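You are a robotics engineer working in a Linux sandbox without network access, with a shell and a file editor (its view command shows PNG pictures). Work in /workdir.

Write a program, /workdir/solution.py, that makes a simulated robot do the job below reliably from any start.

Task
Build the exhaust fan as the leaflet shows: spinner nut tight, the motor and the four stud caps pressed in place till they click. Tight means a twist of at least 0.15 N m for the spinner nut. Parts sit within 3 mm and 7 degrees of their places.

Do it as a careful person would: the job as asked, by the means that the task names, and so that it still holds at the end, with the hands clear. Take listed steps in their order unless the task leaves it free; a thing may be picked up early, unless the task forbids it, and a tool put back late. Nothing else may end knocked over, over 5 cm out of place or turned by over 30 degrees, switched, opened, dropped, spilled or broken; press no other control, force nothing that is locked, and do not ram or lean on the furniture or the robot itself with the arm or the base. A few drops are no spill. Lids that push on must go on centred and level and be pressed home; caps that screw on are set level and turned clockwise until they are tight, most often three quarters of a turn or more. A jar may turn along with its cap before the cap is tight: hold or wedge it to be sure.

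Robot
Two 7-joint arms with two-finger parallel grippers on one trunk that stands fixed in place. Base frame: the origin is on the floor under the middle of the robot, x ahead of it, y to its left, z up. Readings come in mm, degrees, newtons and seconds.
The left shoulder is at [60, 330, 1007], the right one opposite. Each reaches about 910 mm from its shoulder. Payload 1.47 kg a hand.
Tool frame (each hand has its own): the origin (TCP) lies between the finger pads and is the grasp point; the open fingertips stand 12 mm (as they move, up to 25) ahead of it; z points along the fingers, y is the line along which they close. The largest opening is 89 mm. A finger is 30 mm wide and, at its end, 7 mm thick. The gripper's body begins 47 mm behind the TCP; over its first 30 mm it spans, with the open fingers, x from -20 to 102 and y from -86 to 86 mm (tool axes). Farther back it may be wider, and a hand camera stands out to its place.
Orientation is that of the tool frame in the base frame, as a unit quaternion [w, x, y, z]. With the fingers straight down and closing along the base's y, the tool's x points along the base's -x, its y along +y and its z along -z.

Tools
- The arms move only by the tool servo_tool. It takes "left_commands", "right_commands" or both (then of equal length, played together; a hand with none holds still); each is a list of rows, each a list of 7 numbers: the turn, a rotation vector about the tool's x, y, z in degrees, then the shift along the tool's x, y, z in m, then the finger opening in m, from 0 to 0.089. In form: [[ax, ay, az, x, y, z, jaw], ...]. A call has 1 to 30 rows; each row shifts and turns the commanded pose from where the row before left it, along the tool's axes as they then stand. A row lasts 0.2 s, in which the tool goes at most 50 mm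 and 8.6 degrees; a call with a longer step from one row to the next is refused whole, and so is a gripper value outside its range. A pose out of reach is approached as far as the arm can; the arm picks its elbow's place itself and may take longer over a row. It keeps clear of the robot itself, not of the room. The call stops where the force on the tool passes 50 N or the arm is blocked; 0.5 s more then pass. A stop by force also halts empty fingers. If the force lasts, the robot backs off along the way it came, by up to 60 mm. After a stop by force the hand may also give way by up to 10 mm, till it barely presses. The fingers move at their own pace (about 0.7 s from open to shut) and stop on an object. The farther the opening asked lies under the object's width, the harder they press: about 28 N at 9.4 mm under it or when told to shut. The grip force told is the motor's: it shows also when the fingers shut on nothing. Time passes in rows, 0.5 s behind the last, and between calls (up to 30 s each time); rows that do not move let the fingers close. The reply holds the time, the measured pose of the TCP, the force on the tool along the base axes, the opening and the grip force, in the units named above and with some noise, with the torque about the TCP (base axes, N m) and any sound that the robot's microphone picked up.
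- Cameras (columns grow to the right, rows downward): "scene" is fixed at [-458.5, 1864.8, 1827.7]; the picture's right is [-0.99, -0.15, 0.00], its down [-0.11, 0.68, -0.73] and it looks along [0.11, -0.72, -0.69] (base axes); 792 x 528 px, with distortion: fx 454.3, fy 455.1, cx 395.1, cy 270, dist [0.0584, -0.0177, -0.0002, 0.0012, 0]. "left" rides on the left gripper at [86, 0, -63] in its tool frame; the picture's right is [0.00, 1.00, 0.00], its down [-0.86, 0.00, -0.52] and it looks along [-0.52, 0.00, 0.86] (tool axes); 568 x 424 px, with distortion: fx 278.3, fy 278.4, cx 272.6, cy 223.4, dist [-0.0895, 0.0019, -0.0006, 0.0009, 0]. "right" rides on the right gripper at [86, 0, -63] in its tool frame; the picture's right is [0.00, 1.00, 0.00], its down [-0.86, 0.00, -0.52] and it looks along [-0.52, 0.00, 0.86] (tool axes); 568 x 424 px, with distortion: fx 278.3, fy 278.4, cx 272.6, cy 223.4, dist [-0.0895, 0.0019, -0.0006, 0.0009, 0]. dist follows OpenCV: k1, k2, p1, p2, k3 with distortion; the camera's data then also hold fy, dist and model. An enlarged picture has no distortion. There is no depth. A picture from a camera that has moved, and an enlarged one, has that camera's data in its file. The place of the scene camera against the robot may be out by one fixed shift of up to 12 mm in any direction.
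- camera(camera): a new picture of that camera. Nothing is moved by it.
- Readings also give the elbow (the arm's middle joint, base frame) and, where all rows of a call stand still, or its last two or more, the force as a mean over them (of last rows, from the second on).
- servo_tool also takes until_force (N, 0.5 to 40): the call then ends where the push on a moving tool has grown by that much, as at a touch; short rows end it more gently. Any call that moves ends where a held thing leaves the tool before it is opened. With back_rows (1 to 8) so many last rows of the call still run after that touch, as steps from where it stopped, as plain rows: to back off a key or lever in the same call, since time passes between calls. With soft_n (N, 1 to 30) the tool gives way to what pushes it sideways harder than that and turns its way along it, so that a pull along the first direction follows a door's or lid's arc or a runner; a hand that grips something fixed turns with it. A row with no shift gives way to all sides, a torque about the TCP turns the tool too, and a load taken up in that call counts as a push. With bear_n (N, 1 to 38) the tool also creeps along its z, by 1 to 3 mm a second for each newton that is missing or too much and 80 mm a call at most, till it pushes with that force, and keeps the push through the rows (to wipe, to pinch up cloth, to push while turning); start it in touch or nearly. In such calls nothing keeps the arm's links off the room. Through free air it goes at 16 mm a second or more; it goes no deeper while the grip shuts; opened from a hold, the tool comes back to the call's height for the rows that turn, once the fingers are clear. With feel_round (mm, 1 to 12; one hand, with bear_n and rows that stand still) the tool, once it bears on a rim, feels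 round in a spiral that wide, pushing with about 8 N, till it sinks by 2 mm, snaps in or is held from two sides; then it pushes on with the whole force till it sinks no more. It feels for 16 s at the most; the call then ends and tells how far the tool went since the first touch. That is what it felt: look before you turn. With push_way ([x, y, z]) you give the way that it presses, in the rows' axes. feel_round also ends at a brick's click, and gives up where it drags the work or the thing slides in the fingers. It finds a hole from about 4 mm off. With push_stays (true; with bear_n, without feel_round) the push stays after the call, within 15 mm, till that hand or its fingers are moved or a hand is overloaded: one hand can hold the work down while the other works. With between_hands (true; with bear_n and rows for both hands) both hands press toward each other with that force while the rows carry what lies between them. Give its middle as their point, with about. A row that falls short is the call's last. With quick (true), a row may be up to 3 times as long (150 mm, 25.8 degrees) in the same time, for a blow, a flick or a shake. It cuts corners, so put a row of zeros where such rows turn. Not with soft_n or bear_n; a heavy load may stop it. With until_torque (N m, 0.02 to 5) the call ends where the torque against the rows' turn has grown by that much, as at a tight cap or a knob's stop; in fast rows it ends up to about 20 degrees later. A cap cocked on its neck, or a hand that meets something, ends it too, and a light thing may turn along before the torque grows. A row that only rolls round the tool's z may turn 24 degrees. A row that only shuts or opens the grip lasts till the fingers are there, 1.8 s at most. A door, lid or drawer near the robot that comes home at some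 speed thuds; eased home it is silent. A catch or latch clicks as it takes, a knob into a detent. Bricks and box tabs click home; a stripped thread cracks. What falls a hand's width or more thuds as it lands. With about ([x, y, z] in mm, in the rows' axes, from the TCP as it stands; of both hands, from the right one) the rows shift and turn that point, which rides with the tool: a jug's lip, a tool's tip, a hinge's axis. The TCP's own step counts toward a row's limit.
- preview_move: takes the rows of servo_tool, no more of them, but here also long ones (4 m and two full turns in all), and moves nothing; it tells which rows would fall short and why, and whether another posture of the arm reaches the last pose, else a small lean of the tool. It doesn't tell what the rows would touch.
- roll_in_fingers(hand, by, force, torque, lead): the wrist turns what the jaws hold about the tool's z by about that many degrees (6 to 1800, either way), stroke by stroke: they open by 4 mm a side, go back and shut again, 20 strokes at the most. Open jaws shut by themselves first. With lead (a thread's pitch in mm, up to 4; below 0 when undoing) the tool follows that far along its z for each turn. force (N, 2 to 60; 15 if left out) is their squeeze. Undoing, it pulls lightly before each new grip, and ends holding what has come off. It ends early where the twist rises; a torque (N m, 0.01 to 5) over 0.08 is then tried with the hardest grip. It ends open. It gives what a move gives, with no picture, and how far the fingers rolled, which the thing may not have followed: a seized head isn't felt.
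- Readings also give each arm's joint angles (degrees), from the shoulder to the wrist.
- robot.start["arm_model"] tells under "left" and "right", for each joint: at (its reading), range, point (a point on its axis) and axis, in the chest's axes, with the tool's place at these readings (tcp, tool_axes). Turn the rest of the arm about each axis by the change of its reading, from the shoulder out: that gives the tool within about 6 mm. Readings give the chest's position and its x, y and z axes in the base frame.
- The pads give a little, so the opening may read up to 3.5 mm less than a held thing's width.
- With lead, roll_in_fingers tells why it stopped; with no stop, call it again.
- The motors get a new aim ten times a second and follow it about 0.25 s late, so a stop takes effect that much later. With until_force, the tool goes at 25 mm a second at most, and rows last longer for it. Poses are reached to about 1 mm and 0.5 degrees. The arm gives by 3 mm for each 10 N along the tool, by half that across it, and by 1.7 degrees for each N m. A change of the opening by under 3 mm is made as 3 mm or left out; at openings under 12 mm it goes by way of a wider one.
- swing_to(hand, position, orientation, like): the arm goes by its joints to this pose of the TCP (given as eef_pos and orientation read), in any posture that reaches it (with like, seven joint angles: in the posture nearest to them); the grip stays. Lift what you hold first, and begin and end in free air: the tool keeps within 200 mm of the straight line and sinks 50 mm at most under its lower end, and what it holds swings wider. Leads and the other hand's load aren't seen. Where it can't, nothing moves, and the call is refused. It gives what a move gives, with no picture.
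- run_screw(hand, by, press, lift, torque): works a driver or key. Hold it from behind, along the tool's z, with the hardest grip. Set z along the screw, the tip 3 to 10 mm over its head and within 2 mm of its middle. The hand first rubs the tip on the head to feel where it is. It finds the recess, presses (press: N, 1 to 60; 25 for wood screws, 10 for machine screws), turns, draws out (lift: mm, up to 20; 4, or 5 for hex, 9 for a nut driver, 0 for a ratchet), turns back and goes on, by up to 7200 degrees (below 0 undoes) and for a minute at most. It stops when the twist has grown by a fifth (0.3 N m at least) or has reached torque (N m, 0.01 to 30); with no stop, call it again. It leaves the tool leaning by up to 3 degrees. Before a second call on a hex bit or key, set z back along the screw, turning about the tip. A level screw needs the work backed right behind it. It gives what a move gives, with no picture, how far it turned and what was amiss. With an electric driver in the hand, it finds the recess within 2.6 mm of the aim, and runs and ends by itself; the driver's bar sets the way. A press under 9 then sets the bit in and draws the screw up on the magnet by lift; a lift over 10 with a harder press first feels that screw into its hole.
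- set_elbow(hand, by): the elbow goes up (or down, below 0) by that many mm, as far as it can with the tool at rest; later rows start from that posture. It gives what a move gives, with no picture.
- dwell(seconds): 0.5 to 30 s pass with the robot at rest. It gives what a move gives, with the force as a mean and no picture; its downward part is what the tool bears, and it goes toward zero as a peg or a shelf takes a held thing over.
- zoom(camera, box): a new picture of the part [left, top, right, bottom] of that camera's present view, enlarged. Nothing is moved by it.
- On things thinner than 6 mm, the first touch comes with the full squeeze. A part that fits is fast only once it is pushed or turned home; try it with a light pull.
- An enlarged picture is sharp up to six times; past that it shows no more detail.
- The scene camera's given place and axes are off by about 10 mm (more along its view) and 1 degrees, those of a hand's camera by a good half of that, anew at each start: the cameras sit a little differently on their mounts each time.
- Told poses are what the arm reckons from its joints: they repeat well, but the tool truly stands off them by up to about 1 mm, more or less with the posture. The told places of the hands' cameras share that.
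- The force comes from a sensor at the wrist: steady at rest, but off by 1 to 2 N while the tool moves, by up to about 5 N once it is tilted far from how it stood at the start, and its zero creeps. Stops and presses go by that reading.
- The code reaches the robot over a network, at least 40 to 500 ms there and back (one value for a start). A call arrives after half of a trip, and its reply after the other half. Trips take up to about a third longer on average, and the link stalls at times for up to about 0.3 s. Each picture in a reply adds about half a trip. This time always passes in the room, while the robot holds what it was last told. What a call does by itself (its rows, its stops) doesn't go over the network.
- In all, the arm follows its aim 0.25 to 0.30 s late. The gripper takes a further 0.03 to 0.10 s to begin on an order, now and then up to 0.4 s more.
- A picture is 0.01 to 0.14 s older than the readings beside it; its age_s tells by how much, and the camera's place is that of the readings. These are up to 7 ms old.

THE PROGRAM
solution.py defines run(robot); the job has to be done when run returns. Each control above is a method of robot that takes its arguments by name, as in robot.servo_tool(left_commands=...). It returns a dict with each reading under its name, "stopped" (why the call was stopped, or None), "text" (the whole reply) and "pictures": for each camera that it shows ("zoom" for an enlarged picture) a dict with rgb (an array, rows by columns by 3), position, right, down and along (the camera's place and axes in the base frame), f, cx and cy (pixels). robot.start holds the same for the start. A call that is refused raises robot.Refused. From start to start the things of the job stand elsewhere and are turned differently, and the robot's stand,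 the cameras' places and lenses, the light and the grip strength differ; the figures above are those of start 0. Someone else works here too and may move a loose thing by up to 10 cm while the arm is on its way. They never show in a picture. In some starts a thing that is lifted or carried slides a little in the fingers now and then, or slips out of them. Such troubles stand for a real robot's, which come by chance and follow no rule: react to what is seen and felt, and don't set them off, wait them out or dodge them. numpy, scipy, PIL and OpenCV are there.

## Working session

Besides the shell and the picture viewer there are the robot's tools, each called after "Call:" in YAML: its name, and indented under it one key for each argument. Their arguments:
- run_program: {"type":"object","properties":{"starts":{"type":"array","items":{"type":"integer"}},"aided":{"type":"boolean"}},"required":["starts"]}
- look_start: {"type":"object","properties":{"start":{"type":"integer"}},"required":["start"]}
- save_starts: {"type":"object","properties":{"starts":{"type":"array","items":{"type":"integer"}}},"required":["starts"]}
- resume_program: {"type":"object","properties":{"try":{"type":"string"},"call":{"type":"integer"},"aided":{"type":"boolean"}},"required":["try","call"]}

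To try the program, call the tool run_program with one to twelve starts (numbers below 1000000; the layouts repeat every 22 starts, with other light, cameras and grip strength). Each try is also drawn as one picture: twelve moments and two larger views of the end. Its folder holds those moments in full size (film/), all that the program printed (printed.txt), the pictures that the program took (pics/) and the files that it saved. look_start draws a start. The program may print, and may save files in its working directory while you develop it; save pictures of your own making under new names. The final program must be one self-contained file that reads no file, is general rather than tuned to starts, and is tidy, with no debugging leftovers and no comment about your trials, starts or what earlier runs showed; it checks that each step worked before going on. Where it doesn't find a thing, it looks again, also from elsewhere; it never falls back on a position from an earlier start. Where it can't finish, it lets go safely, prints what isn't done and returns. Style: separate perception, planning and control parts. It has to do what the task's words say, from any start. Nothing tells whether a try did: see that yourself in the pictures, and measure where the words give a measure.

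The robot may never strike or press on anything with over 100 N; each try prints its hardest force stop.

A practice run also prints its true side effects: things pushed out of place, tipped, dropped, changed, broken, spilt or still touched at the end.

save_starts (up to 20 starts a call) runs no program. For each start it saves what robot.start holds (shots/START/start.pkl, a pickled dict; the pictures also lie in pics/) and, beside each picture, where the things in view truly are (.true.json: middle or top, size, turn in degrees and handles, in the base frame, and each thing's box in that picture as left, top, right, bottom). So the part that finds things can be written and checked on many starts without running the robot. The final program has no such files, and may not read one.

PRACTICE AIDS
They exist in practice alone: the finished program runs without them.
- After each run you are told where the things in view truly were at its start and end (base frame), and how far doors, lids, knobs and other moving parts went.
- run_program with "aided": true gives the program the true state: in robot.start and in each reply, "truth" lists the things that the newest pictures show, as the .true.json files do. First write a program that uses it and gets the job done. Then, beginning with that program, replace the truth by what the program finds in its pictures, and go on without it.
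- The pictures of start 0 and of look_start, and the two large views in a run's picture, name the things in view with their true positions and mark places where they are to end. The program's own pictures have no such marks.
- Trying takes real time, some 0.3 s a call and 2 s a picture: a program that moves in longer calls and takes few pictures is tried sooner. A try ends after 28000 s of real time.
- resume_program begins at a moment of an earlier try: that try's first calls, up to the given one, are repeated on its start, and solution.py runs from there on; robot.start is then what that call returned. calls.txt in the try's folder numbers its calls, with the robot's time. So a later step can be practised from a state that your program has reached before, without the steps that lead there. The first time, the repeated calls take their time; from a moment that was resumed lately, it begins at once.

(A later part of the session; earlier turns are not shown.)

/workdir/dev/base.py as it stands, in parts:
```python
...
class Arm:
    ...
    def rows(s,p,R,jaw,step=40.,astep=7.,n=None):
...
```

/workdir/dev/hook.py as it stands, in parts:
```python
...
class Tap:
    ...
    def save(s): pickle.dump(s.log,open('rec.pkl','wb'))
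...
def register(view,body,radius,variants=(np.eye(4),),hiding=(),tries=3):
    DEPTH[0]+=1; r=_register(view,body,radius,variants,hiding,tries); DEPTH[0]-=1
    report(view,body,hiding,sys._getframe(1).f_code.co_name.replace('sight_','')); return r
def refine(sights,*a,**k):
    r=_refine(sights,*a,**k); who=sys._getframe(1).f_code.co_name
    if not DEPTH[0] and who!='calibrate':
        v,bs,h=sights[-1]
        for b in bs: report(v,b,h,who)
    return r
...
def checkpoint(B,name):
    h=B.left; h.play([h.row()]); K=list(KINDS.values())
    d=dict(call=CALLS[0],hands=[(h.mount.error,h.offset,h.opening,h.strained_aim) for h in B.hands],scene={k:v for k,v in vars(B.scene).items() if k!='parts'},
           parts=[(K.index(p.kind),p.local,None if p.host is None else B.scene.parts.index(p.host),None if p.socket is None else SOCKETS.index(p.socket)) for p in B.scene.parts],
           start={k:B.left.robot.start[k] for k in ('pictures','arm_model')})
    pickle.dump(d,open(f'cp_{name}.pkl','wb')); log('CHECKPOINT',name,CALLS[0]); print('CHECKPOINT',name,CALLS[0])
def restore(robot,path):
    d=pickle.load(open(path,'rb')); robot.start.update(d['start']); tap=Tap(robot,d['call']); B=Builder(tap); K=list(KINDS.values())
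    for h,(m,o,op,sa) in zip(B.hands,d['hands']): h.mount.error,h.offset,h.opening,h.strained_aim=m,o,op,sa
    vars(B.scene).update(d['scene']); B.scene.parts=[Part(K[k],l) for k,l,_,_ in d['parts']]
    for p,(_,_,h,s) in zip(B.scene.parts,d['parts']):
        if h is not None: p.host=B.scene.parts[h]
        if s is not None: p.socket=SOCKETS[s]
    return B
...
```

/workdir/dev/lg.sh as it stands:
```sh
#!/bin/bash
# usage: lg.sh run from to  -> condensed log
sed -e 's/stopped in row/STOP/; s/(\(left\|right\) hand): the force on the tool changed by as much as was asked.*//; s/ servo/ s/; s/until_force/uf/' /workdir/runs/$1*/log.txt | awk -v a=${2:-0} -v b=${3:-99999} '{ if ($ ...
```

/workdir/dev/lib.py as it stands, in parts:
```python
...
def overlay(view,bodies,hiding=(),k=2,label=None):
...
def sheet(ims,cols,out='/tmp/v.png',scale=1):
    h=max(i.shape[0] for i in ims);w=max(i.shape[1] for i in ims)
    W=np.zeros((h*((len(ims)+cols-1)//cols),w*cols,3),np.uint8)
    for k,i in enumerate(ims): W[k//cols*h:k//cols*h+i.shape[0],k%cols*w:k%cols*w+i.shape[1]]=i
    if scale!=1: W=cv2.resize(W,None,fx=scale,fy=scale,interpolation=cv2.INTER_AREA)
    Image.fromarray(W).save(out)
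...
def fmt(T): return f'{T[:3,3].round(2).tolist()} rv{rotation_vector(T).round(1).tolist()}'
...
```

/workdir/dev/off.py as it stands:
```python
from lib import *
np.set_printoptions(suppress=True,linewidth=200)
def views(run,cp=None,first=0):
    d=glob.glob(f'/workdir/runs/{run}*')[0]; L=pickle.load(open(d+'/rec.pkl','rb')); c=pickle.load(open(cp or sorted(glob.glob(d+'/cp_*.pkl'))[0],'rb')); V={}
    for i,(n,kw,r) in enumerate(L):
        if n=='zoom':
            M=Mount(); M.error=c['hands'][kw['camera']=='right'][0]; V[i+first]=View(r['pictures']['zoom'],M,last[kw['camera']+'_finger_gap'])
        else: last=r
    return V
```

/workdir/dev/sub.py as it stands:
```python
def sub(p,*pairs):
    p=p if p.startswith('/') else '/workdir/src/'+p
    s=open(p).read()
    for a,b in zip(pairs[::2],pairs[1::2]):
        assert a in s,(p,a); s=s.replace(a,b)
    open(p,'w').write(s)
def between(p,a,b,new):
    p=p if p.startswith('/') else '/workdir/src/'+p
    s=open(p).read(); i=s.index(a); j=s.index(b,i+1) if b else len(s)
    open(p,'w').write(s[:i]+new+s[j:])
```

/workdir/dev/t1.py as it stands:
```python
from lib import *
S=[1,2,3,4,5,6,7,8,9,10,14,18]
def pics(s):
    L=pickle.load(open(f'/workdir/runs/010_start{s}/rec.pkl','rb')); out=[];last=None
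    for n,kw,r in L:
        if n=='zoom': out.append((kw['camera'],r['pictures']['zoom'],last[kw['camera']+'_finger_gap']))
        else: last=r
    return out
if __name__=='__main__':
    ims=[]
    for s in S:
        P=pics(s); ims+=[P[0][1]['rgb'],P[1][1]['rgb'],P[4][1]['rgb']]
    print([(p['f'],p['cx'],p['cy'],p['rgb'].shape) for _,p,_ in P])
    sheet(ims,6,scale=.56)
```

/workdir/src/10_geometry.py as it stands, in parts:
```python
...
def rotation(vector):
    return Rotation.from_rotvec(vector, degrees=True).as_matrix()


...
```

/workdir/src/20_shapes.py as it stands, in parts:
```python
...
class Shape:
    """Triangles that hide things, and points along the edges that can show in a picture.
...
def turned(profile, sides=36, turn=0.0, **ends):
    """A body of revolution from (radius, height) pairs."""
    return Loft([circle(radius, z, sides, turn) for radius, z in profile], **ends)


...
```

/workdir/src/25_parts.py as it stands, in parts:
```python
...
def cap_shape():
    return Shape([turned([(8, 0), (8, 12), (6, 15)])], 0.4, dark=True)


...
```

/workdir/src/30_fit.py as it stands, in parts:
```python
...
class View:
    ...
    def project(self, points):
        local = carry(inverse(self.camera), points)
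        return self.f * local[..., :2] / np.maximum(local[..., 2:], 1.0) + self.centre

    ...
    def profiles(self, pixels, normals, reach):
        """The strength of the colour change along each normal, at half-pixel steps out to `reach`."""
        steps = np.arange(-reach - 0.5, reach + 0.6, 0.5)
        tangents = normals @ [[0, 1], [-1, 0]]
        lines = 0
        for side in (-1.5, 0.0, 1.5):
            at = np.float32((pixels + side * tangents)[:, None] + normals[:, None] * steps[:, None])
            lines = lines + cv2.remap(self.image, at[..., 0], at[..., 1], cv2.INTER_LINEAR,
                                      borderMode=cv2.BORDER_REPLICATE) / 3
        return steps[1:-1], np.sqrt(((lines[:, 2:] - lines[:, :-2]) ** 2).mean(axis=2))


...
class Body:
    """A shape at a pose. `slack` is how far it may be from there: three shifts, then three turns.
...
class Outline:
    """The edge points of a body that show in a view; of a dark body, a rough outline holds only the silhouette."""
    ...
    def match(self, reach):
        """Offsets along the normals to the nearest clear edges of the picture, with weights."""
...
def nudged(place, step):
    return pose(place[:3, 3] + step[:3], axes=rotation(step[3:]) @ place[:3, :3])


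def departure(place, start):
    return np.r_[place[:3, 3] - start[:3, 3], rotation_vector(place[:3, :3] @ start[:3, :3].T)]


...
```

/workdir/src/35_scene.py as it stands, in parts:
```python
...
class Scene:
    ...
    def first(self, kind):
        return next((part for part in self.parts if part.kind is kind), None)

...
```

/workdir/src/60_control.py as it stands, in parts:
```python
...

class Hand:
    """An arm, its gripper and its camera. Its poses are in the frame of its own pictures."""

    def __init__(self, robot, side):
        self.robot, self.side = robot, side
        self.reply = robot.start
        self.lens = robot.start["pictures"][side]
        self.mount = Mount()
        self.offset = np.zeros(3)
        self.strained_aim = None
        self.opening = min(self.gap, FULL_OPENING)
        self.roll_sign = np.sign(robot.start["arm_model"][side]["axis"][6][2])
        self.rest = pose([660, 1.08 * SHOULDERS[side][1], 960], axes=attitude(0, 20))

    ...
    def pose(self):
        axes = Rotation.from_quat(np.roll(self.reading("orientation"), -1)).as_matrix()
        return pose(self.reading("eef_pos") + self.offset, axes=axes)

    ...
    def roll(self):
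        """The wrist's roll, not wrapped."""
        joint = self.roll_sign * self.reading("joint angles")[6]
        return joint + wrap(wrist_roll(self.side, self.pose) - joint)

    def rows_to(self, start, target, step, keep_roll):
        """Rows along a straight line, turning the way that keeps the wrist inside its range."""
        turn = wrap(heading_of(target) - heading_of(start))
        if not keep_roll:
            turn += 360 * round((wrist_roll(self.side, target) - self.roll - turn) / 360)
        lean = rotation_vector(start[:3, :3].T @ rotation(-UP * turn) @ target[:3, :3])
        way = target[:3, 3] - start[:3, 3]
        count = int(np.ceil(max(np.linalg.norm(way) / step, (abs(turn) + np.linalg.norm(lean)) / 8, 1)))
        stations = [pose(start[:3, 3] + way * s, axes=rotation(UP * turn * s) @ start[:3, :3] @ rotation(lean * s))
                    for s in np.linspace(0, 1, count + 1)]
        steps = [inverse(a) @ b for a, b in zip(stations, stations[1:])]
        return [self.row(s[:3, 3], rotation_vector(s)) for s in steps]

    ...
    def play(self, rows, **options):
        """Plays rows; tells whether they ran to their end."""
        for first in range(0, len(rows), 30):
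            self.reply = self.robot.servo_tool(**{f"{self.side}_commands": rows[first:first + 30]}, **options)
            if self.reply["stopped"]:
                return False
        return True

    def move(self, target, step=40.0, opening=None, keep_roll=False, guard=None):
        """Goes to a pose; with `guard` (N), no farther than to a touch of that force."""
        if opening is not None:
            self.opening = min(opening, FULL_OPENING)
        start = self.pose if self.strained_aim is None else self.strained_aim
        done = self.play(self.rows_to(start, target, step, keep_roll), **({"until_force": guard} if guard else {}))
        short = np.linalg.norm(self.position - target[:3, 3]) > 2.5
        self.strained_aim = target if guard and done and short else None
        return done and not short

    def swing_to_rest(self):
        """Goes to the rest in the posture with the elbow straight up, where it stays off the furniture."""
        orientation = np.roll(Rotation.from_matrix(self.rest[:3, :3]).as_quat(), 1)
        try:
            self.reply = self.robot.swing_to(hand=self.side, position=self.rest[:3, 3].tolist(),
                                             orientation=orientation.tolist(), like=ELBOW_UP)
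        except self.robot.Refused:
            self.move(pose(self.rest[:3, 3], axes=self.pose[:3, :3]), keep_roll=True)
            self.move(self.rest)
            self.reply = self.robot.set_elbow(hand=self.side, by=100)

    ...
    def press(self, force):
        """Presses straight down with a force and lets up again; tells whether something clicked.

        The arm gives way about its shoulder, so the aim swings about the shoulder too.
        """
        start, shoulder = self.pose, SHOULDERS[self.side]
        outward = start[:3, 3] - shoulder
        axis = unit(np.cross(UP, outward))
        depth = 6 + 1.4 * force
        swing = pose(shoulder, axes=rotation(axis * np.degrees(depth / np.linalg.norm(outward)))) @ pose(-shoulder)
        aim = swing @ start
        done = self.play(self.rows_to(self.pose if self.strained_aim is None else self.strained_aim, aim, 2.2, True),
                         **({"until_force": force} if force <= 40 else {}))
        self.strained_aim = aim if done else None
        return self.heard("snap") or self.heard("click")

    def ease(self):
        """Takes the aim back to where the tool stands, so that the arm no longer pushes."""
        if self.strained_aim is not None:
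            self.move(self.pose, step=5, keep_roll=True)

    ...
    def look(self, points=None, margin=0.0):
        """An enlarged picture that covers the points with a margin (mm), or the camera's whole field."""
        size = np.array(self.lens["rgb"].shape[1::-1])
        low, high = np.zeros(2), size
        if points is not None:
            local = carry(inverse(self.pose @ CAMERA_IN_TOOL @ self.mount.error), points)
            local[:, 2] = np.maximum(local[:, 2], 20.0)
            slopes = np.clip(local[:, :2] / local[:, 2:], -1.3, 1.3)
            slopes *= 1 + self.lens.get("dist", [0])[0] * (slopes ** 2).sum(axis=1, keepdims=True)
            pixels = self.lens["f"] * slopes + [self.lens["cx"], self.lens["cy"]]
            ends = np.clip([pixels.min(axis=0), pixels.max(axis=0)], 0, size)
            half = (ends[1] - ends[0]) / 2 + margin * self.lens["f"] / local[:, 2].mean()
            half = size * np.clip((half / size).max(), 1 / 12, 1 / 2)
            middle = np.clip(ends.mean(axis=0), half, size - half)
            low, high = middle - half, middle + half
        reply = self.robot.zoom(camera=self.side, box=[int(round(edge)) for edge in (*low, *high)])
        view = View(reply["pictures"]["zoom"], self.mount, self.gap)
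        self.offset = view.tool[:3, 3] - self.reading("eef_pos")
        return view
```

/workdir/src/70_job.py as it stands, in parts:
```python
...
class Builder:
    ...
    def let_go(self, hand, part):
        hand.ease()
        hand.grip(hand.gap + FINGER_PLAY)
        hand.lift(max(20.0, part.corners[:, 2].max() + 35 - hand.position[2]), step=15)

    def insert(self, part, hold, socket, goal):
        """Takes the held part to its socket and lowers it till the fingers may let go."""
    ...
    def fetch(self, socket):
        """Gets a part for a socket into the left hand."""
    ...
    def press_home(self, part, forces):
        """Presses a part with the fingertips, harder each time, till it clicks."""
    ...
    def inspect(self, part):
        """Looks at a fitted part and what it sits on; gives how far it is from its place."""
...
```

```bash
cd /workdir/dev; cat > jit.py <<'E'
from lib import *
np.set_printoptions(suppress=True,linewidth=200,precision=2)
L=pickle.load(open(glob.glob('/workdir/runs/%s*/rec.pkl'%sys.argv[1])[0],'rb')); a,b=int(sys.argv[2]),int(sys.argv[3])
P=lambda r:pose(r['left_eef_pos'],axes=Rotation.from_quat(np.roll(r['left_orientation'],-1)).as_matrix())
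C=P(L[0][2])
for i,(n,kw,r) in enumerate(L[1:]):
    if n!='servo_tool' or 'left_commands' not in kw: continue
    C0=C
    for row in kw['left_commands']: C=C@pose(np.array(row[3:6])*1000,axes=rotation(row[:3]))
    if r['stopped']: C=P(r)
    if a<=i<=b: print(i,len(kw['left_commands']),'step',(C[:3,3]-C0[:3,3]),'err',departure(P(r),C),r['left_joint angles'],'STOP' if r['stopped'] else '')
E
python jit.py 019 0 56
```

```text
0 7 step [ 21.2  269.34   8.82] err [ 0.7  -1.44  0.08 -0.13 -0.1  -0.29] [-2.9, 44.3, -1.1, 66.8, 1.0, 68.9, -19.4] 
2 3 step [ -2.61   0.86 -44.04] err [ 1.52 -0.3  -0.48 -0.03 -0.23 -0.32] [-3.0, 46.1, -1.1, 71.1, 0.9, 62.7, -19.4] 
4 4 step [ -0.2    0.6  -19.31] err [ 1.11 -0.7  -0.17  0.07 -0.36 -0.21] [-3.0, 47.3, -1.1, 72.2, 0.9, 60.4, -19.4] 
5 1 step [0. 0. 0.] err [ 1.11 -0.7   0.23  0.07 -0.36 -0.21] [-3.0, 47.3, -1.1, 72.2, 0.9, 60.4, -19.3] 
6 9 step [ 0.53  0.1  85.46] err [ 0.38 -0.1   0.07 -0.03 -0.23 -0.21] [-3.2, 43.0, -1.1, 65.3, 0.7, 71.7, -19.3] 
7 11 step [ -21.75 -269.84    0.12] err [-0.36 -0.46 -0.65 -0.14  0.   -0.16] [18.4, 46.8, 1.8, 59.1, -1.2, 73.6, 7.9] 
8 3 step [ -0.26   0.49 -22.24] err [-0.7  -0.35  0.39 -0.18 -0.23 -0.11] [18.5, 46.7, 1.7, 62.7, -1.4, 69.7, 8.0] 
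12 3 step [  1.2    0.43 -11.31] err [-0.4  -1.08  0.9  -0.03 -0.11 -0.13] [18.5, 48.8, 1.7, 60.6, -1.4, 70.8, 8.0] 
13 3 step [0. 0. 0.] err [-0.4  -0.98  1.   -0.03 -0.11 -0.13] [18.5, 48.8, 1.7, 60.6, -1.4, 70.8, 8.0] 
14 2 step [-0.26  0.6  -6.6 ] err [ 0.06 -0.48  0.91  0.12  0.01 -0.15] [18.4, 49.0, 1.7, 61.5, -1.4, 69.8, 7.9] 
15 3 step [0. 0. 0.] err [-0.04 -0.48  0.91  0.12  0.01 -0.15] [18.4, 48.9, 1.7, 61.5, -1.4, 69.7, 7.9] 
16 1 step [-0.35 -0.51 -1.9 ] err [-0.19 -0.47  0.31 -0.2   0.07 -0.17] [18.1, 48.6, 1.9, 62.6, -1.1, 68.7, 7.7] 
17 3 step [0. 0. 0.] err [-0.19 -0.37  0.81 -0.2   0.07 -0.17] [18.1, 48.6, 1.9, 62.5, -1.1, 68.8, 7.7] 
19 1 step [ 0.15 -0.1  -0.91] err [-0.34 -0.37  0.32  0.06  0.18 -0.19] [18.4, 49.0, 1.7, 62.0, -1.4, 69.2, 7.9] 
20 3 step [0. 0. 0.] err [-0.34 -0.37  0.42 -0.06  0.19 -0.19] [18.4, 49.0, 1.7, 62.0, -1.4, 69.2, 7.9] 
21 1 step [ 0.15 -0.   -0.61] err [ 0.3  -0.37  0.42  0.15 -0.27 -0.21] [18.5, 48.7, 1.6, 62.7, -1.6, 68.4, 8.0] 
22 3 step [0. 0. 0.] err [ 0.3  -0.27  0.42  0.15 -0.27 -0.21] [18.5, 48.7, 1.6, 62.7, -1.6, 68.4, 8.0] 
23 1 step [-0.65 -0.11 -1.  ] err [ 0.06 -0.36  0.93 -0.19 -0.33 -0.22] [18.1, 48.7, 1.9, 62.7, -1.0, 68.6, 7.7] 
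24 3 step [0. 0. 0.] err [ 0.06 -0.36  0.53 -0.19 -0.33 -0.22] [18.1, 48.7, 1.9, 62.7, -1.1, 68.5, 7.7] 
25 1 step [ 0.24  0.1  -1.11] err [-0.39 -0.65  0.43  0.07 -0.22 -0.24] [18.4, 49.1, 1.7, 62.2, -1.4, 68.9, 8.0] 
26 3 step [0. 0. 0.] err [-0.39 -0.65  0.43 -0.04 -0.21 -0.24] [18.4, 49.1, 1.7, 62.2, -1.4, 68.9, 8.0] 
28 1 step [ 0.45  0.3  -0.91] err [ 0.77 -0.55  1.24  0.11 -0.09 -0.26] [18.4, 49.4, 1.7, 61.7, -1.4, 69.0, 7.9] 
29 3 step [0. 0. 0.] err [ 0.67 -0.65  1.04  0.11 -0.09 -0.26] [18.4, 49.4, 1.7, 61.8, -1.4, 69.0, 7.9] 
30 1 step [-1.05 -0.01 -1.6 ] err [ 0.12 -1.04  0.64  0.25  0.03 -0.28] [18.4, 49.1, 1.7, 62.6, -1.4, 68.5, 8.0] 
31 3 step [0. 0. 0.] err [ 0.12 -0.94  0.74  0.25  0.03 -0.28] [18.4, 49.1, 1.7, 62.6, -1.4, 68.5, 8.0] 
32 1 step [ 0.55  0.29 -0.71] err [-0.13 -0.23  0.35 -0.07  0.09 -0.3 ] [18.1, 48.9, 1.9, 63.1, -1.1, 68.0, 7.7] 
33 3 step [0. 0. 0.] err [-0.13 -0.43  0.75 -0.07  0.09 -0.3 ] [18.1, 48.9, 1.9, 63.1, -1.1, 68.0, 7.7] 
35 1 step [ 0.25 -0.5  -1.01] err [ 0.02 -1.03  0.46  0.25 -0.38 -0.43] [18.6, 48.9, 1.6, 63.3, -1.6, 67.6, 8.1] 
36 3 step [0. 0. 0.] err [ 0.22 -0.83  0.46  0.25 -0.38 -0.43] [18.5, 49.0, 1.6, 63.2, -1.6, 67.6, 8.1] 
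37 1 step [-0.36  0.39 -0.7 ] err [ 0.17 -0.82  0.96 -0.08 -0.44  0.02] [18.1, 49.1, 1.8, 63.0, -1.0, 67.9, 8.2] 
38 3 step [0. 0. 0.] err [ 0.17 -0.72  0.46 -0.08 -0.44  0.02] [18.2, 49.1, 1.8, 63.0, -1.0, 67.9, 8.2] 
39 1 step [ 0.04 -0.1  -1.01] err [ 0.23 -0.82  1.27  0.07 -0.32 -0.  ] [18.4, 49.5, 1.7, 62.4, -1.4, 68.3, 8.0] 
40 3 step [0. 0. 0.] err [ 0.23 -0.82  0.87  0.07 -0.32 -0.  ] [18.4, 49.5, 1.7, 62.4, -1.4, 68.3, 7.9] 
42 1 step [-0.06  0.09 -2.41] err [ 0.2  -1.01  0.47  0.23 -0.08 -0.02] [18.4, 49.6, 1.7, 62.6, -1.4, 68.0, 7.9] 
43 3 step [0. 0. 0.] err [ 0.4  -1.01  0.77  0.22 -0.2  -0.02] [18.4, 49.6, 1.7, 62.6, -1.4, 68.0, 7.9] 
44 1 step [-0.16  0.19 -1.91] err [-0.05  0.11  0.78 -0.1  -0.14  0.09] [18.0, 49.2, 1.9, 63.7, -1.0, 67.1, 7.6] 
45 3 step [0. 0. 0.] err [-0.25 -0.19  0.68 -0.1  -0.14 -0.04] [18.0, 49.2, 1.9, 63.7, -1.1, 67.1, 7.6] 
46 1 step [ 0.65 -0.8  -1.91] err [ 0.11 -0.49  0.99  0.16 -0.03 -0.06] [18.4, 49.9, 1.7, 62.7, -1.4, 67.6, 8.0] 
47 3 step [0. 0. 0.] err [ 0.31 -0.09  0.89  0.04 -0.02 -0.06] [18.4, 50.0, 1.7, 62.6, -1.4, 67.6, 7.9] 
49 1 step [-0.55 -0.11 -2.21] err [ 0.26 -0.29  0.79  0.19  0.1  -0.08] [18.4, 49.8, 1.7, 63.2, -1.4, 67.1, 8.0] 
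50 3 step [0. 0. 0.] err [ 0.16 -0.19  0.59  0.19  0.1  -0.08] [18.4, 49.9, 1.7, 63.2, -1.4, 67.1, 8.0] 
51 1 step [ 0.15  0.09 -1.71] err [-0.3  -0.28  0.8  -0.06 -0.31 -0.08] [18.2, 49.1, 1.8, 64.9, -1.3, 65.5, 7.9] 
52 3 step [0. 0. 0.] err [-0.2  -0.38  1.   -0.06 -0.31 -0.09] [18.2, 49.1, 1.8, 64.9, -1.3, 65.5, 7.9] 
53 1 step [ 0.34  0.2  -2.41] err [-0.33 -0.67  0.9   0.08 -0.19 -0.11] [18.4, 50.1, 1.7, 63.4, -1.4, 66.7, 8.0] 
54 3 step [0. 0. 0.] err [-0.43 -0.57  0.8   0.08 -0.19 -0.11] [18.4, 50.1, 1.7, 63.5, -1.4, 66.7, 8.0] 
```

```bash
cd /workdir; W=220 dev/lg.sh 018 385 420 all; cd dev; python - <<'E'
from sub import *
sub('60_control.py',
'''        self.strained_aim = None
''','''        self.aim = None                     # what the next rows count from, if not the measured pose
''',
'''        for first in range(0, len(rows), 30):
            self.reply = self.robot.servo_tool(**{f"{self.side}_commands": rows[first:first + 30]}, **options)
            if self.reply["stopped"]:
                return False
        return True
''','''        for first in range(0, len(rows), 30):
            self.reply = self.robot.servo_tool(**{f"{self.side}_commands": rows[first:first + 30]}, **options)
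            if self.reply["stopped"]:
                self.aim = None
                return False
        return True
''',
'''    def rows_to(self, start, target, step, keep_roll):
        """Rows along a straight line, turning the way that keeps the wrist inside its range."""
''','''    def rows_to(self, target, step, keep_roll):
        """Rows along a straight line, turning the way that keeps the wrist inside its range."""
        start = self.pose if self.aim is None else self.aim
''')
between('60_control.py','    def move(self','    def swing_to_rest','''    def move(self, target, step=40.0, opening=None, keep_roll=False, guard=None):
        """Goes to a pose; with `guard` (N), no farther than to a touch of that force.

        A small miss is half jitter, so the next move makes up for only half of it.
        """
        if opening is not None:
            self.opening = min(opening, FULL_OPENING)
        if not self.play(self.rows_to(target, step, keep_roll), **({"until_force": guard} if guard else {})):
            return False
        miss = departure(self.pose, target)
        distance = np.linalg.norm(miss[:3])
        self.aim = nudged(target, miss / 2) if distance < 1 else target if guard else None
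        return distance < 2.5

''')
sub('60_control.py','''        done = self.play(self.rows_to(self.pose if self.strained_aim is None else self.strained_aim, aim, 2.2, True),
                         **({"until_force": force} if force <= 40 else {}))
        self.strained_aim = aim if done else None
''','''        if self.play(self.rows_to(aim, 2.2, True), **({"until_force": force} if force <= 40 else {})):
            self.aim = aim
''','''        if self.strained_aim is not None:
''','''        if self.aim is not None and np.linalg.norm(self.aim[:3, 3] - self.position) > 1:
''','''        orientation = np.roll(Rotation.from_matrix(self.rest''','''        self.aim = None
        orientation = np.roll(Rotation.from_matrix(self.rest''')
sub('/workdir/dev/hook.py','strained_aim','aim')
E
cd ..; cat > solution.py <<'E'
import sys; sys.path.insert(0,'/workdir/dev')
from hook import *
def run(robot):
    B=restore(robot,'/workdir/runs/018_start0/cp_guard.pkl'); tap=B.left.robot; hand=h=B.left; CALLS[0]=414; h.opening=0
    try:
        g=B.scene.first(GUARD); g.host,g.socket,g.local=B.scene.frame,SOCKETS[8],SOCKETS[8].place
        B.let_go(h,g); print(B.inspect(g).round(1))
        for k in SOCKETS[9:]:
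            checkpoint(B,k.name.replace(' ',''))
            part,hold,goal=B.fetch(k)
            print(k.name,'height',B.insert(part,hold,k,goal))
            B.let_go(B.left,part)
            try: off=B.inspect(part); print(off.round(1))
            except Setback as e: print(e)
            print(B.press_home(part,(15,25,40)))
            try: off=B.inspect(part); print(off.round(1))
            except Setback as e: print(e)
    finally: tap.save()
E
tail -3 runs/019*/calls.txt
```

```text
 386  812.8 l s 4 {'uf': 8} [582.1, 348.5, 775.0] h3.7 t25.0 F [-0.1, -0.2, -0.1] M [0.01, -0.03, 0.0] g 28.1 
 387  814.2 l s 1  [581.9, 348.4, 775.2] h3.6 t25.5 F [-0.2, -0.2, 0.4] M [0.05, 0.02, 0.01] g 16.0 
 388  817.4 l s11  [582.2, 348.9, 881.2] h3.7 t25.1 F [0.1, -0.2, -0.3] M [0.02, 0.01, 0.01] g 16.0 
 389  821.1 l s14  [751.6, 57.2, 883.0] h-42.5 t25.0 F [0.1, 0.0, 0.2] M [-0.01, 0.04, -0.02] g 0.0 STOP 14 (left hand): the held thing left the tool; the commanded pose is now the measured one
412 842.0 s servo_tool
413 842.4 s zoom
414 842.9 s zoom
```

Call:
resume_program:
  try: "019_start0"
  call: 414

```text
start 0: the program crashed; ended at 861 s after 13 calls; force stops 0; side effects: none; picture: runs/020_start0/film.png
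truly, at the start (base frame, mm): exhaust fan frame middle [702.0, 104.0, 762.0], turned -87.0 degrees; blade hub middle [772.0, -217.0, 755.0], turned -99.0 degrees; orange fan vane middle [598.0, -91.0, 753.0], turned -99.0 degrees; orange fan vane middle [582.0, -190.0, 753.0], turned -99.0 degrees; orange fan vane middle [659.0, -101.0, 753.0], turned -99.0 degrees; orange fan vane middle [643.0, -200.0, 753.0], turned -99.0 degrees; orange fan vane middle [720.0, -111.0, 753.0], turned -99.0 degrees; wire guard middle [723.0, 374.0, 776.0], turned -90.0 degrees; square motor middle [789.0, -112.0, 772.0], turned -99.0 degrees; spinner nut middle [705.0, -206.0, 753.0], turned -99.0 degrees; stud cap middle [591.0, 449.0, 751.0], turned -90.0 degrees; stud cap middle [591.0, 399.0, 751.0], turned -90.0 degrees; stud cap middle [591.0, 349.0, 751.0], turned -90.0 degrees; stud cap middle [591.0, 299.0, 751.0], turned -90.0 degrees; vane tray middle [689.0, -155.0, 747.0], turned -99.0 degrees; guard tray middle [691.0, 374.0, 746.0], turned -90.0 degrees
truly, at the end (base frame, mm): exhaust fan frame middle [701.0, 105.0, 762.0], turned -87.0 degrees; blade hub middle [701.0, 105.0, 780.0], turned -93.0 degrees; orange fan vane middle [698.0, 62.0, 782.0], turned -93.0 degrees; orange fan vane middle [741.0, 89.0, 782.0], turned -21.0 degrees; orange fan vane middle [728.0, 138.0, 782.0], turned 51.0 degrees; orange fan vane middle [678.0, 141.0, 782.0], turned 123.0 degrees; orange fan vane middle [659.0, 94.0, 782.0], turned -165.0 degrees; wire guard middle [701.0, 105.0, 798.0], turned -87.0 degrees; square motor middle [701.0, 105.0, 772.0], turned -87.0 degrees; spinner nut middle [701.0, 105.0, 800.0], turned -83.0 degrees; stud cap middle [591.0, 449.0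, 751.0], turned -90.0 degrees; stud cap middle [591.0, 399.0, 751.0], turned -90.0 degrees; stud cap middle [591.0, 349.0, 751.0], turned -90.0 degrees; guard tray middle [691.0, 374.0, 746.0], turned -90.0 degrees; vane tray middle [688.0, -155.0, 747.0], turned -99.0 degrees
[-0.1  0.  -0.5 -0.1 -0.7  0.1]
CHECKPOINT studcap1 421
Traceback (most recent call last):
  File "solution.py", line 10, in run
    part,hold,goal=B.fetch(k)
                   ~~~~~~~^^^
  File "/tmp/built_1000.py", line 1223, in fetch
    return part, self.pick(self.left, part, transfer), transfer.goal
                 ~~~~~~~~~^^^^^^^^^^^^^^^^^^^^^^^^^^^
  File "/tmp/built_1000.py", line 1177, in pick
    self.scene.note(part, sight_closely(hand, part, others))
    ~~~~~~~~~~~~~~~^^^^^^^^^^^^^^^^^^^^^^^^^^^^^^^^^^^^^^^^^
  File "/tmp/built_1000.py", line 707, in note
    raise Setback(f"the {part.kind.name} is not seen where it should be")
lib.Setback: the stud cap is not seen where it should be
```

```bash
cd /workdir; grep SEE runs/020*/log.txt | cut -c1-150; cd dev; python - <<'E'
from off import *
V=views('020',cp='/workdir/runs/020_start0/cp_studcap1.pkl',first=414); print(V.keys())
ims=[]
for k in list(V)[-2:]:
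    v=V[k]; b=Body(CAP.shape,pose([590,350.3,744.5]),(3,3,3,1.5,1.5,8)); register(v,b,3); print(b.support,fmt(b.pose))
    c=v.project(b.pose[:3,3]+UP*7).astype(int); o=overlay(v,[b],k=2); r=cv2.resize(np.uint8(255*(v.rgb/255)**.6),None,fx=2,fy=2,interpolation=cv2.INTER_CUBIC)
    for im in (r,o): ims.append(im[max(0,2*c[1]-260):2*c[1]+260,max(0,2*c[0]-220):2*c[0]+220])
sheet(ims,4)
E
```

```text
       SEE fit_host frame 0.90 [699.96, 105.98, 739.64] yaw -87.3 lean 0.1 d [0.5, -0.1, -0.5, -0.1, 0.1, -0.0]
       SEE fit_seated guard 0.80 [699.95, 106.03, 765.18] yaw -87.1 lean 0.6 d [-0.0, 0.1, -1.0, -0.2, -0.6, 0.1]
       SEE standing cap 0.69 [590.02, 350.26, 744.61] yaw -92.2 lean 0.5 d [-1.0, 1.3, 0.6, 0.3, -0.4, -2.2]
       SEE closely cap 0.50 [589.93, 350.4, 744.68] yaw -92.2 lean 0.4 d [-0.1, 0.1, 0.1, -0.1, 0.0, -0.0]
dict_keys([420, 425, 427])
0.6729312677757978 [590.06, 350.24, 744.72] rv[0.2, -0.4, -1.8]
0.5042965106110074 [590.1, 350.41, 745.09] rv[0.1, -0.6, 2.3]
```

View /tmp/v.png

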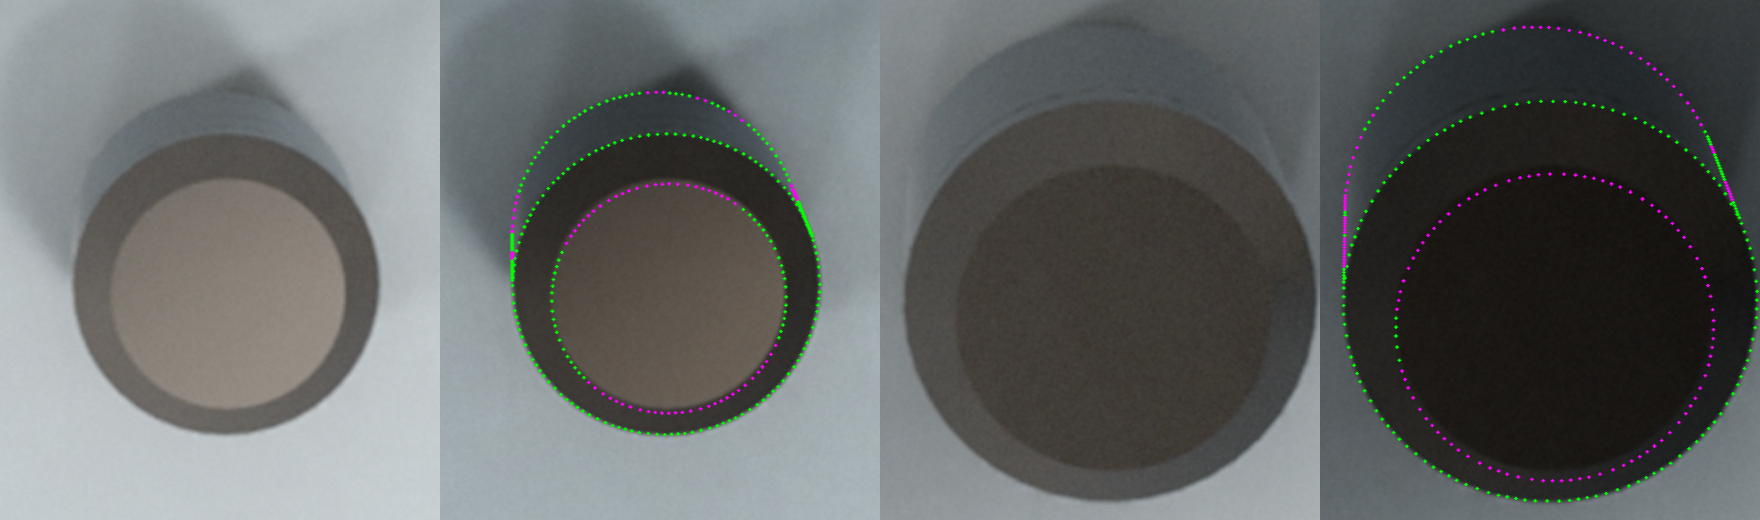

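```bash
cd /workdir/dev; python - <<'E'
from off import *
import lib
V=views('020',cp='/workdir/runs/020_start0/cp_studcap1.pkl',first=414); W=views('018',cp='/workdir/runs/018_start0/cp_studcap1.pkl',first=347); print(W.keys())
vs=[V[425],V[427],W[383],W[385]]; lib.EDGE_FLOOR=1.2
for r in (5.6,5.7,5.8,5.9,6):
  for zc in (12,12.3,12.6,12.9):
    sh=Shape([turned([(8,0),(8,zc),(r,15)],72)],0.4); b=Body(sh,pose([590,350.3,744.3]),(3,3,3,.3,.3,8))
    refine([(v,[b],[]) for v in vs]); o=[Outline(v,b).match(4) for v in vs]
    print(r,zc,round(b.support,2),round(np.mean([np.average(np.minimum(abs(a),2.5),weights=c) for a,c in o]),2),b.pose[:3,3].round(2),end=' | ')
  print()
E
```

```text
dict_keys([356, 359, 361, 367, 368, 378, 383, 385])
5.6 12 0.57 1.09 [589.76 350.3  744.08] | 5.6 12.3 0.57 1.11 [589.76 350.29 743.75] | 5.6 12.6 0.56 1.1 [589.7  350.28 743.27] | 5.6 12.9 0.58 1.05 [589.66 350.25 742.89] | 
5.7 12 0.61 1.04 [589.77 350.29 744.09] | 5.7 12.3 0.57 1.09 [589.71 350.29 743.64] | 5.7 12.6 0.56 1.13 [589.69 350.27 743.24] | 5.7 12.9 0.56 1.12 [589.66 350.26 742.92] | 
5.8 12 0.62 1.14 [589.74 350.24 743.83] | 5.8 12.3 0.65 1.01 [589.78 350.3  743.84] | 5.8 12.6 0.59 1.11 [589.69 350.28 743.3 ] | 5.8 12.9 0.58 1.21 [589.64 350.25 742.86] | 
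5.9 12 0.57 1.21 [589.67 350.21 743.44] | 5.9 12.3 0.63 1.13 [589.7  350.23 743.42] | 5.9 12.6 0.66 1.11 [589.66 350.24 743.08] | 5.9 12.9 0.67 1.11 [589.64 350.24 742.84] | 
6 12 0.6 1.19 [589.67 350.2  743.21] | 6 12.3 0.65 1.1 [589.7  350.22 743.3 ] | 6 12.6 0.69 1.01 [589.71 350.25 743.2 ] | 6 12.9 0.75 0.94 [589.69 350.25 743.03] | 
```

```bash
cd /workdir/dev; python - <<'E'
from off import *
import lib
V=views('020',cp='/workdir/runs/020_start0/cp_studcap1.pkl',first=414); W=views('018',cp='/workdir/runs/018_start0/cp_studcap1.pkl',first=347)
vs=[V[425],V[427],W[383],W[385]]; lib.EDGE_FLOOR=1.2
for r in (5.7,5.8,5.9,6,6.1):
  for zc in (12,12.5,12.8,13.1,13.4):
    sh=Shape([turned([(8,0),(8,zc),(r,15)],72)],0.4); R=[]
    for v in vs:
        b=Body(sh,pose([589.8,350.3,744.]),(3,3,3,.3,.3,8)); refine([(v,[b],[])]); a,c=Outline(v,b).match(4); R.append((b.support,np.average(np.minimum(abs(a),2.5),weights=c),b.pose[2,3]))
    print(r,zc,np.mean(R,0).round(2),end=' | ')
  print()
E
```

```text
5.7 12 [  0.71   0.66 744.48] | 5.7 12.5 [  0.65   0.75 743.98] | 5.7 12.8 [  0.65   0.85 743.6 ] | 5.7 13.1 [  0.65   0.83 743.26] | 5.7 13.4 [  0.64   0.81 743.01] | 
5.8 12 [  0.71   0.69 744.5 ] | 5.8 12.5 [  0.72   0.7  743.95] | 5.8 12.8 [  0.64   0.88 743.57] | 5.8 13.1 [  0.64   0.94 743.22] | 5.8 13.4 [  0.69   0.82 742.93] | 
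5.9 12 [  0.71   0.78 744.5 ] | 5.9 12.5 [  0.77   0.63 743.95] | 5.9 12.8 [  0.79   0.65 743.48] | 5.9 13.1 [  0.76   0.71 743.09] | 5.9 13.4 [  0.73   0.75 742.92] | 
6 12 [  0.7    0.77 744.48] | 6 12.5 [  0.82   0.58 743.9 ] | 6 12.8 [  0.87   0.41 743.49] | 6 13.1 [  0.87   0.42 743.16] | 6 13.4 [  0.82   0.62 743.05] | 
6.1 12 [  0.69   0.82 744.82] | 6.1 12.5 [  0.77   0.62 743.98] | 6.1 12.8 [  0.81   0.63 743.73] | 6.1 13.1 [  0.82   0.62 743.44] | 6.1 13.4 [  0.81   0.64 743.04] | 
```

```bash
cd /workdir/dev; python - <<'E'
from sub import *
sub('25_parts.py','(8, 12), (6, 15)','(8, 13), (6, 15)')
sub('30_fit.py','''        """The strength of the colour change along each normal, at half-pixel steps out to `reach`."""''',
'''        """The colour change along each normal, at half-pixel steps out to `reach`; it counts more in the dark."""''',
'''        return steps[1:-1], np.sqrt(((lines[:, 2:] - lines[:, :-2]) ** 2).mean(axis=2))''',
'''        gain = np.sqrt(150 / np.clip(lines.mean(axis=(1, 2)) + 10, 30, 150))
        return steps[1:-1], np.sqrt(((lines[:, 2:] - lines[:, :-2]) ** 2).mean(axis=2)) * gain[:, None]''')
sub('60_control.py','''            half = size * np.clip((half / size).max(), 1 / 12, 1 / 2)
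''','''            zoom = min(6.0, FINEST_SCALE * local[:, 2].mean() / self.lens["f"])
            half = size * np.clip((half / size).max(), 0.5 / zoom, 0.5)
''','''class Hand:
''','''FINEST_SCALE = 9.0          # pixels per millimetre


class Hand:
''')
E
python t1.py; cat /workdir/runs/010_start1/solution.py | head -40
```

```text
[(206.0, 265.0, 226.8, (421, 568, 3)), (206.0, 265.0, 226.8, (421, 568, 3)), (375.1, 284.2, 115.7, (421, 568, 3)), (619.9, 284.9, -10.5, (421, 568, 3)), (206.0, 265.0, 226.8, (421, 568, 3)), (375.1, 284.2, 115.7, (421, 568, 3)), (619.9, 284.9, -10.5, (421, 568, 3))]
import sys; sys.path.insert(0,'/workdir/dev')
from lib import *
def run(robot):
    robot=Recorder(robot)
    try: go(robot)
    finally: robot.save()
def go(robot):
    H={s:Hand(robot,s) for s in ('left','right')}
    for s,h in H.items():
        sg=1 if s=='left' else -1
        print(s,'roll',h.roll,h.reading('joint angles'),h.reading('elbow'))
        h.move(pose([450,330*sg,max(1000,h.position[2])],axes=h.pose[:3,:3]),keep_roll=True)
        h.move(pose([500,330*sg,1000],axes=attitude(0,15))); show(h,'home'); print(h.reading('joint angles'),h.reading('elbow'))
    for s,pts in (('left',[(690,360),(690,100)]),('right',[(700,-180)])):
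        h=H[s]; sg=1 if s=='left' else -1
        for k,(x,y) in enumerate(pts):
            h.move(viewpoint(np.array([x,y,740.]),310,0,CAMERA_PITCH),opening=89); show(h,'over'); print(h.reading('joint angles'),h.reading('elbow'))
            h.look()
            if k==len(pts)-1:
                for g in (80,30):
                    h.grip(g); h.play([h.row()]); tips=[carry(h.pose,[x,y*(g/2+10),z]) for x in (-16,16) for y in (-1,1) for z in (-5,tip_reach(g))]
                    h.look(tips,12); print('offset',h.offset.round(2))
        h.move(pose([500,330*sg,1000],axes=attitude(0,15)))
```

View /tmp/v.png

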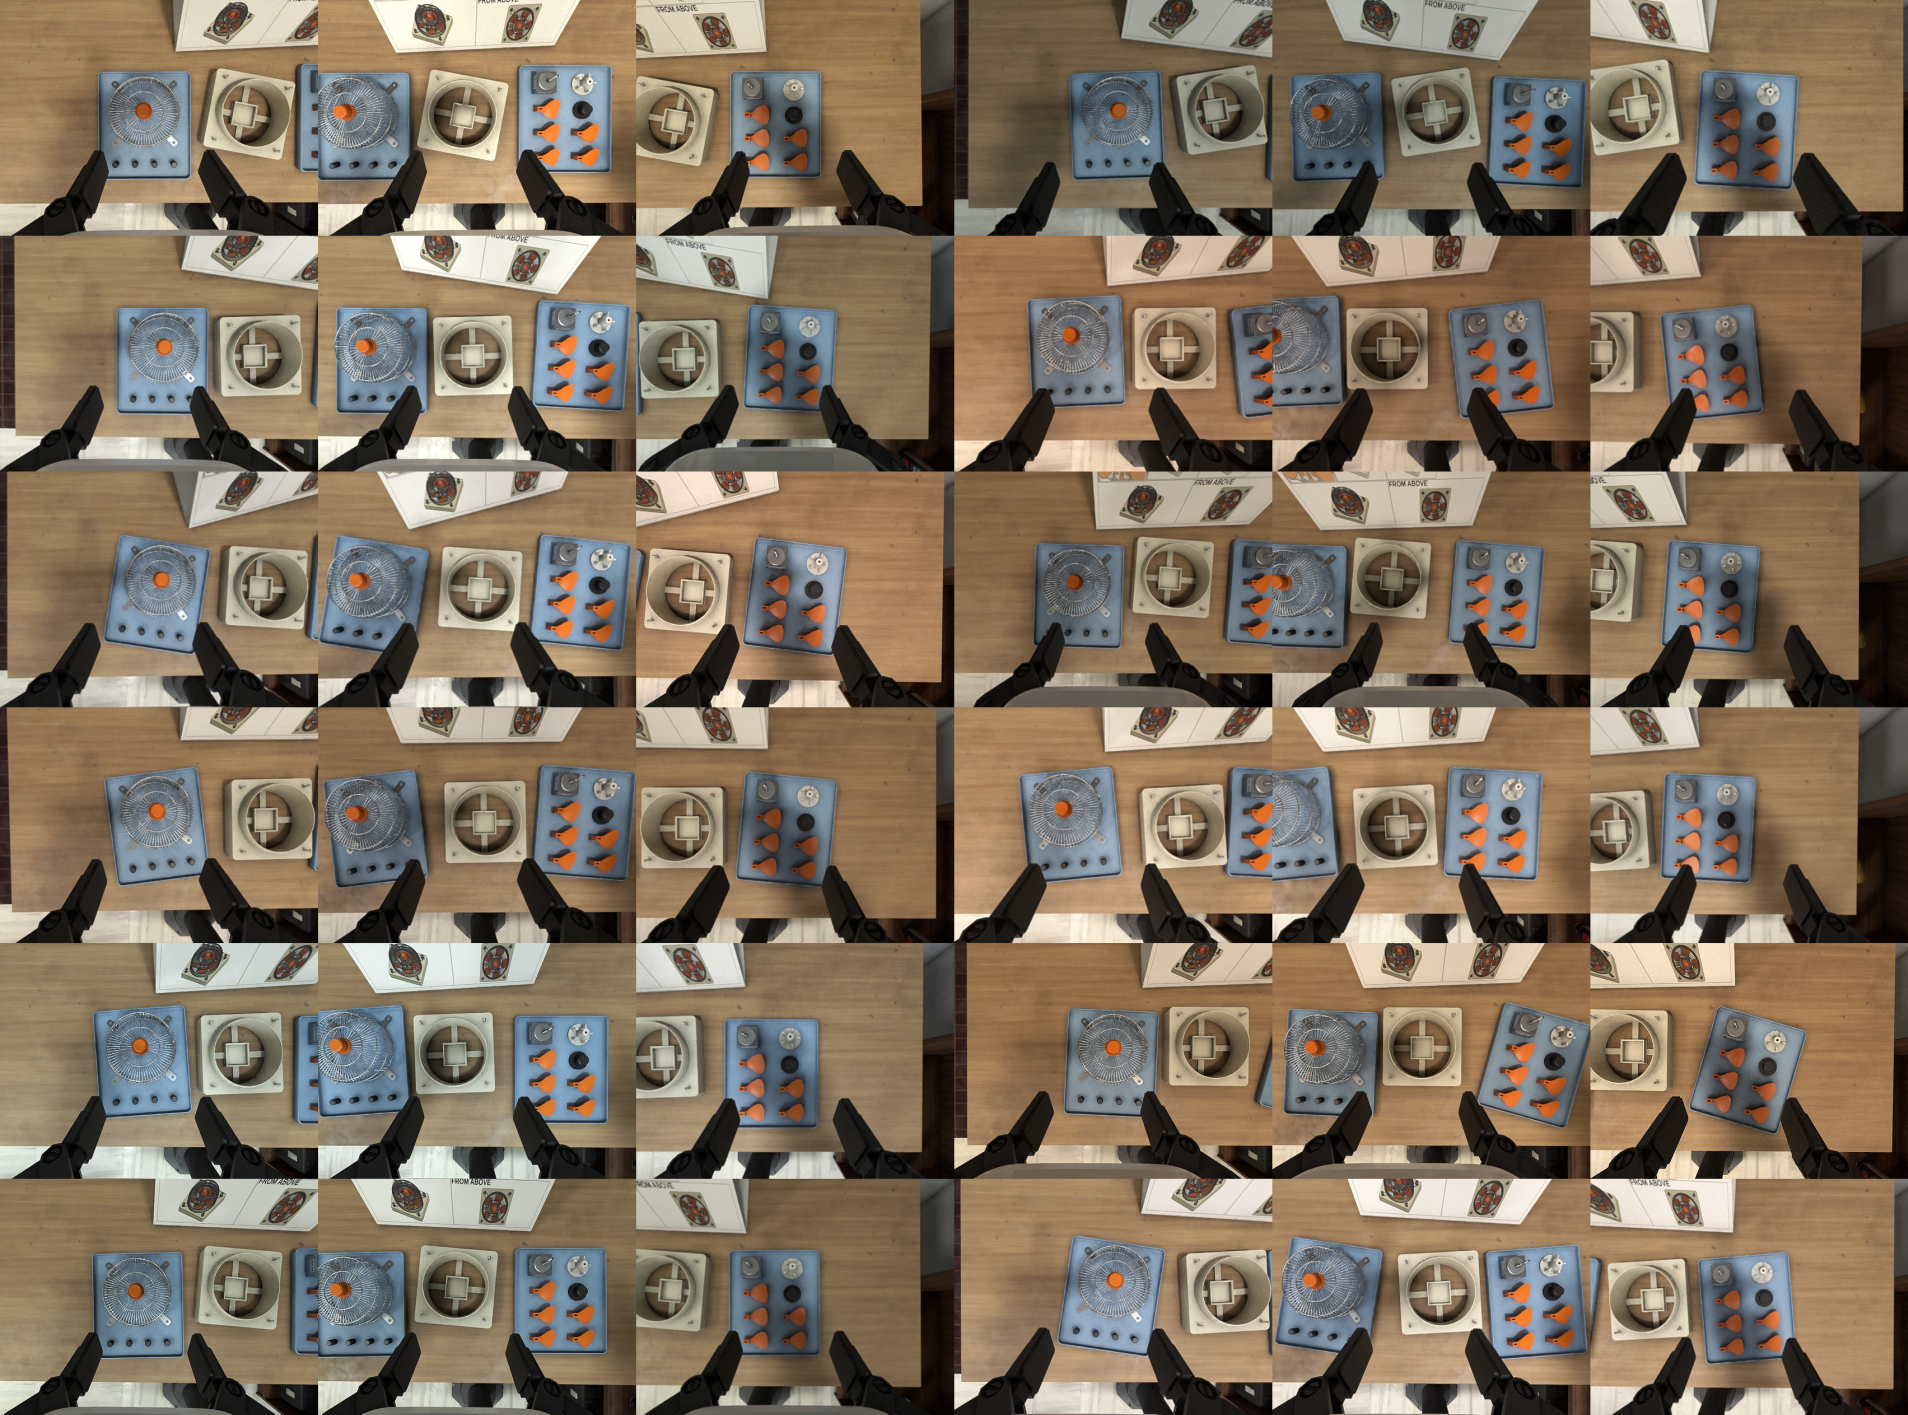

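Call:
resume_program:
  try: "019_start0"
  call: 414

```text
start 0: the program ran to its end; ended at 1093 s after 147 calls; force stops 0; side effects: none; picture: runs/021_start0/film.png
truly, at the start (base frame, mm): exhaust fan frame middle [702.0, 104.0, 762.0], turned -87.0 degrees; blade hub middle [772.0, -217.0, 755.0], turned -99.0 degrees; orange fan vane middle [598.0, -91.0, 753.0], turned -99.0 degrees; orange fan vane middle [582.0, -190.0, 753.0], turned -99.0 degrees; orange fan vane middle [659.0, -101.0, 753.0], turned -99.0 degrees; orange fan vane middle [643.0, -200.0, 753.0], turned -99.0 degrees; orange fan vane middle [720.0, -111.0, 753.0], turned -99.0 degrees; wire guard middle [723.0, 374.0, 776.0], turned -90.0 degrees; square motor middle [789.0, -112.0, 772.0], turned -99.0 degrees; spinner nut middle [705.0, -206.0, 753.0], turned -99.0 degrees; stud cap middle [591.0, 449.0, 751.0], turned -90.0 degrees; stud cap middle [591.0, 399.0, 751.0], turned -90.0 degrees; stud cap middle [591.0, 349.0, 751.0], turned -90.0 degrees; stud cap middle [591.0, 299.0, 751.0], turned -90.0 degrees; vane tray middle [689.0, -155.0, 747.0], turned -99.0 degrees; guard tray middle [691.0, 374.0, 746.0], turned -90.0 degrees
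truly, at the end (base frame, mm): exhaust fan frame middle [702.0, 104.0, 762.0], turned -88.0 degrees; blade hub middle [702.0, 104.0, 780.0], turned -94.0 degrees; orange fan vane middle [698.0, 62.0, 782.0], turned -94.0 degrees; orange fan vane middle [741.0, 88.0, 782.0], turned -22.0 degrees; orange fan vane middle [729.0, 137.0, 782.0], turned 50.0 degrees; orange fan vane middle [679.0, 141.0, 782.0], turned 122.0 degrees; orange fan vane middle [660.0, 94.0, 782.0], turned -166.0 degrees; wire guard middle [702.0, 104.0, 798.0], turned -88.0 degrees; square motor middle [702.0, 104.0, 772.0], turned -88.0 degrees; spinner nut middle [702.0, 104.0, 800.0], turned -84.0 degrees; stud cap middle [627.0, 25.0, 776.0], turned -74.0 degrees; stud cap middle [622.0, 179.0, 776.0], turned -123.0 degrees; stud cap middle [781.0, 30.0, 777.0], turned -140.0 degrees; stud cap middle [776.0, 184.0, 777.0], turned -63.0 degrees; vane tray middle [688.0, -155.0, 747.0], turned -99.0 degrees; guard tray middle [691.0, 374.0, 746.0], turned -90.0 degrees
[ 0.  -0.1  0.   0.  -0.1  0.1]
CHECKPOINT studcap1 421
stud cap 1 height 9.252683777654397
[-0.5  0.1  0.3  0.4 -0.5  1.8]
False
[-0.3  0.1 -0.   0.4 -0.  -0.9]
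CHECKPOINT studcap2 457
stud cap 2 height 8.567407449268103
[-0.5  0.1  0.6  0.5  0.5 -0.3]
False
[-0.4  0.   0.2  0.4  0.5 -0.3]
CHECKPOINT studcap3 493
stud cap 3 height 8.817802680800241
[-0.8  0.5  0.8  0.4  0.5  0.6]
True
[-0.8  0.2 -0.6  0.2  0.8  0.1]
CHECKPOINT studcap4 528
stud cap 4 height 1.7568841501212091
[-0.8  0.6  0.6  0.4  0.7  1.6]
True
[-0.8  0.4 -0.7  0.4  0.7  1.6]
```

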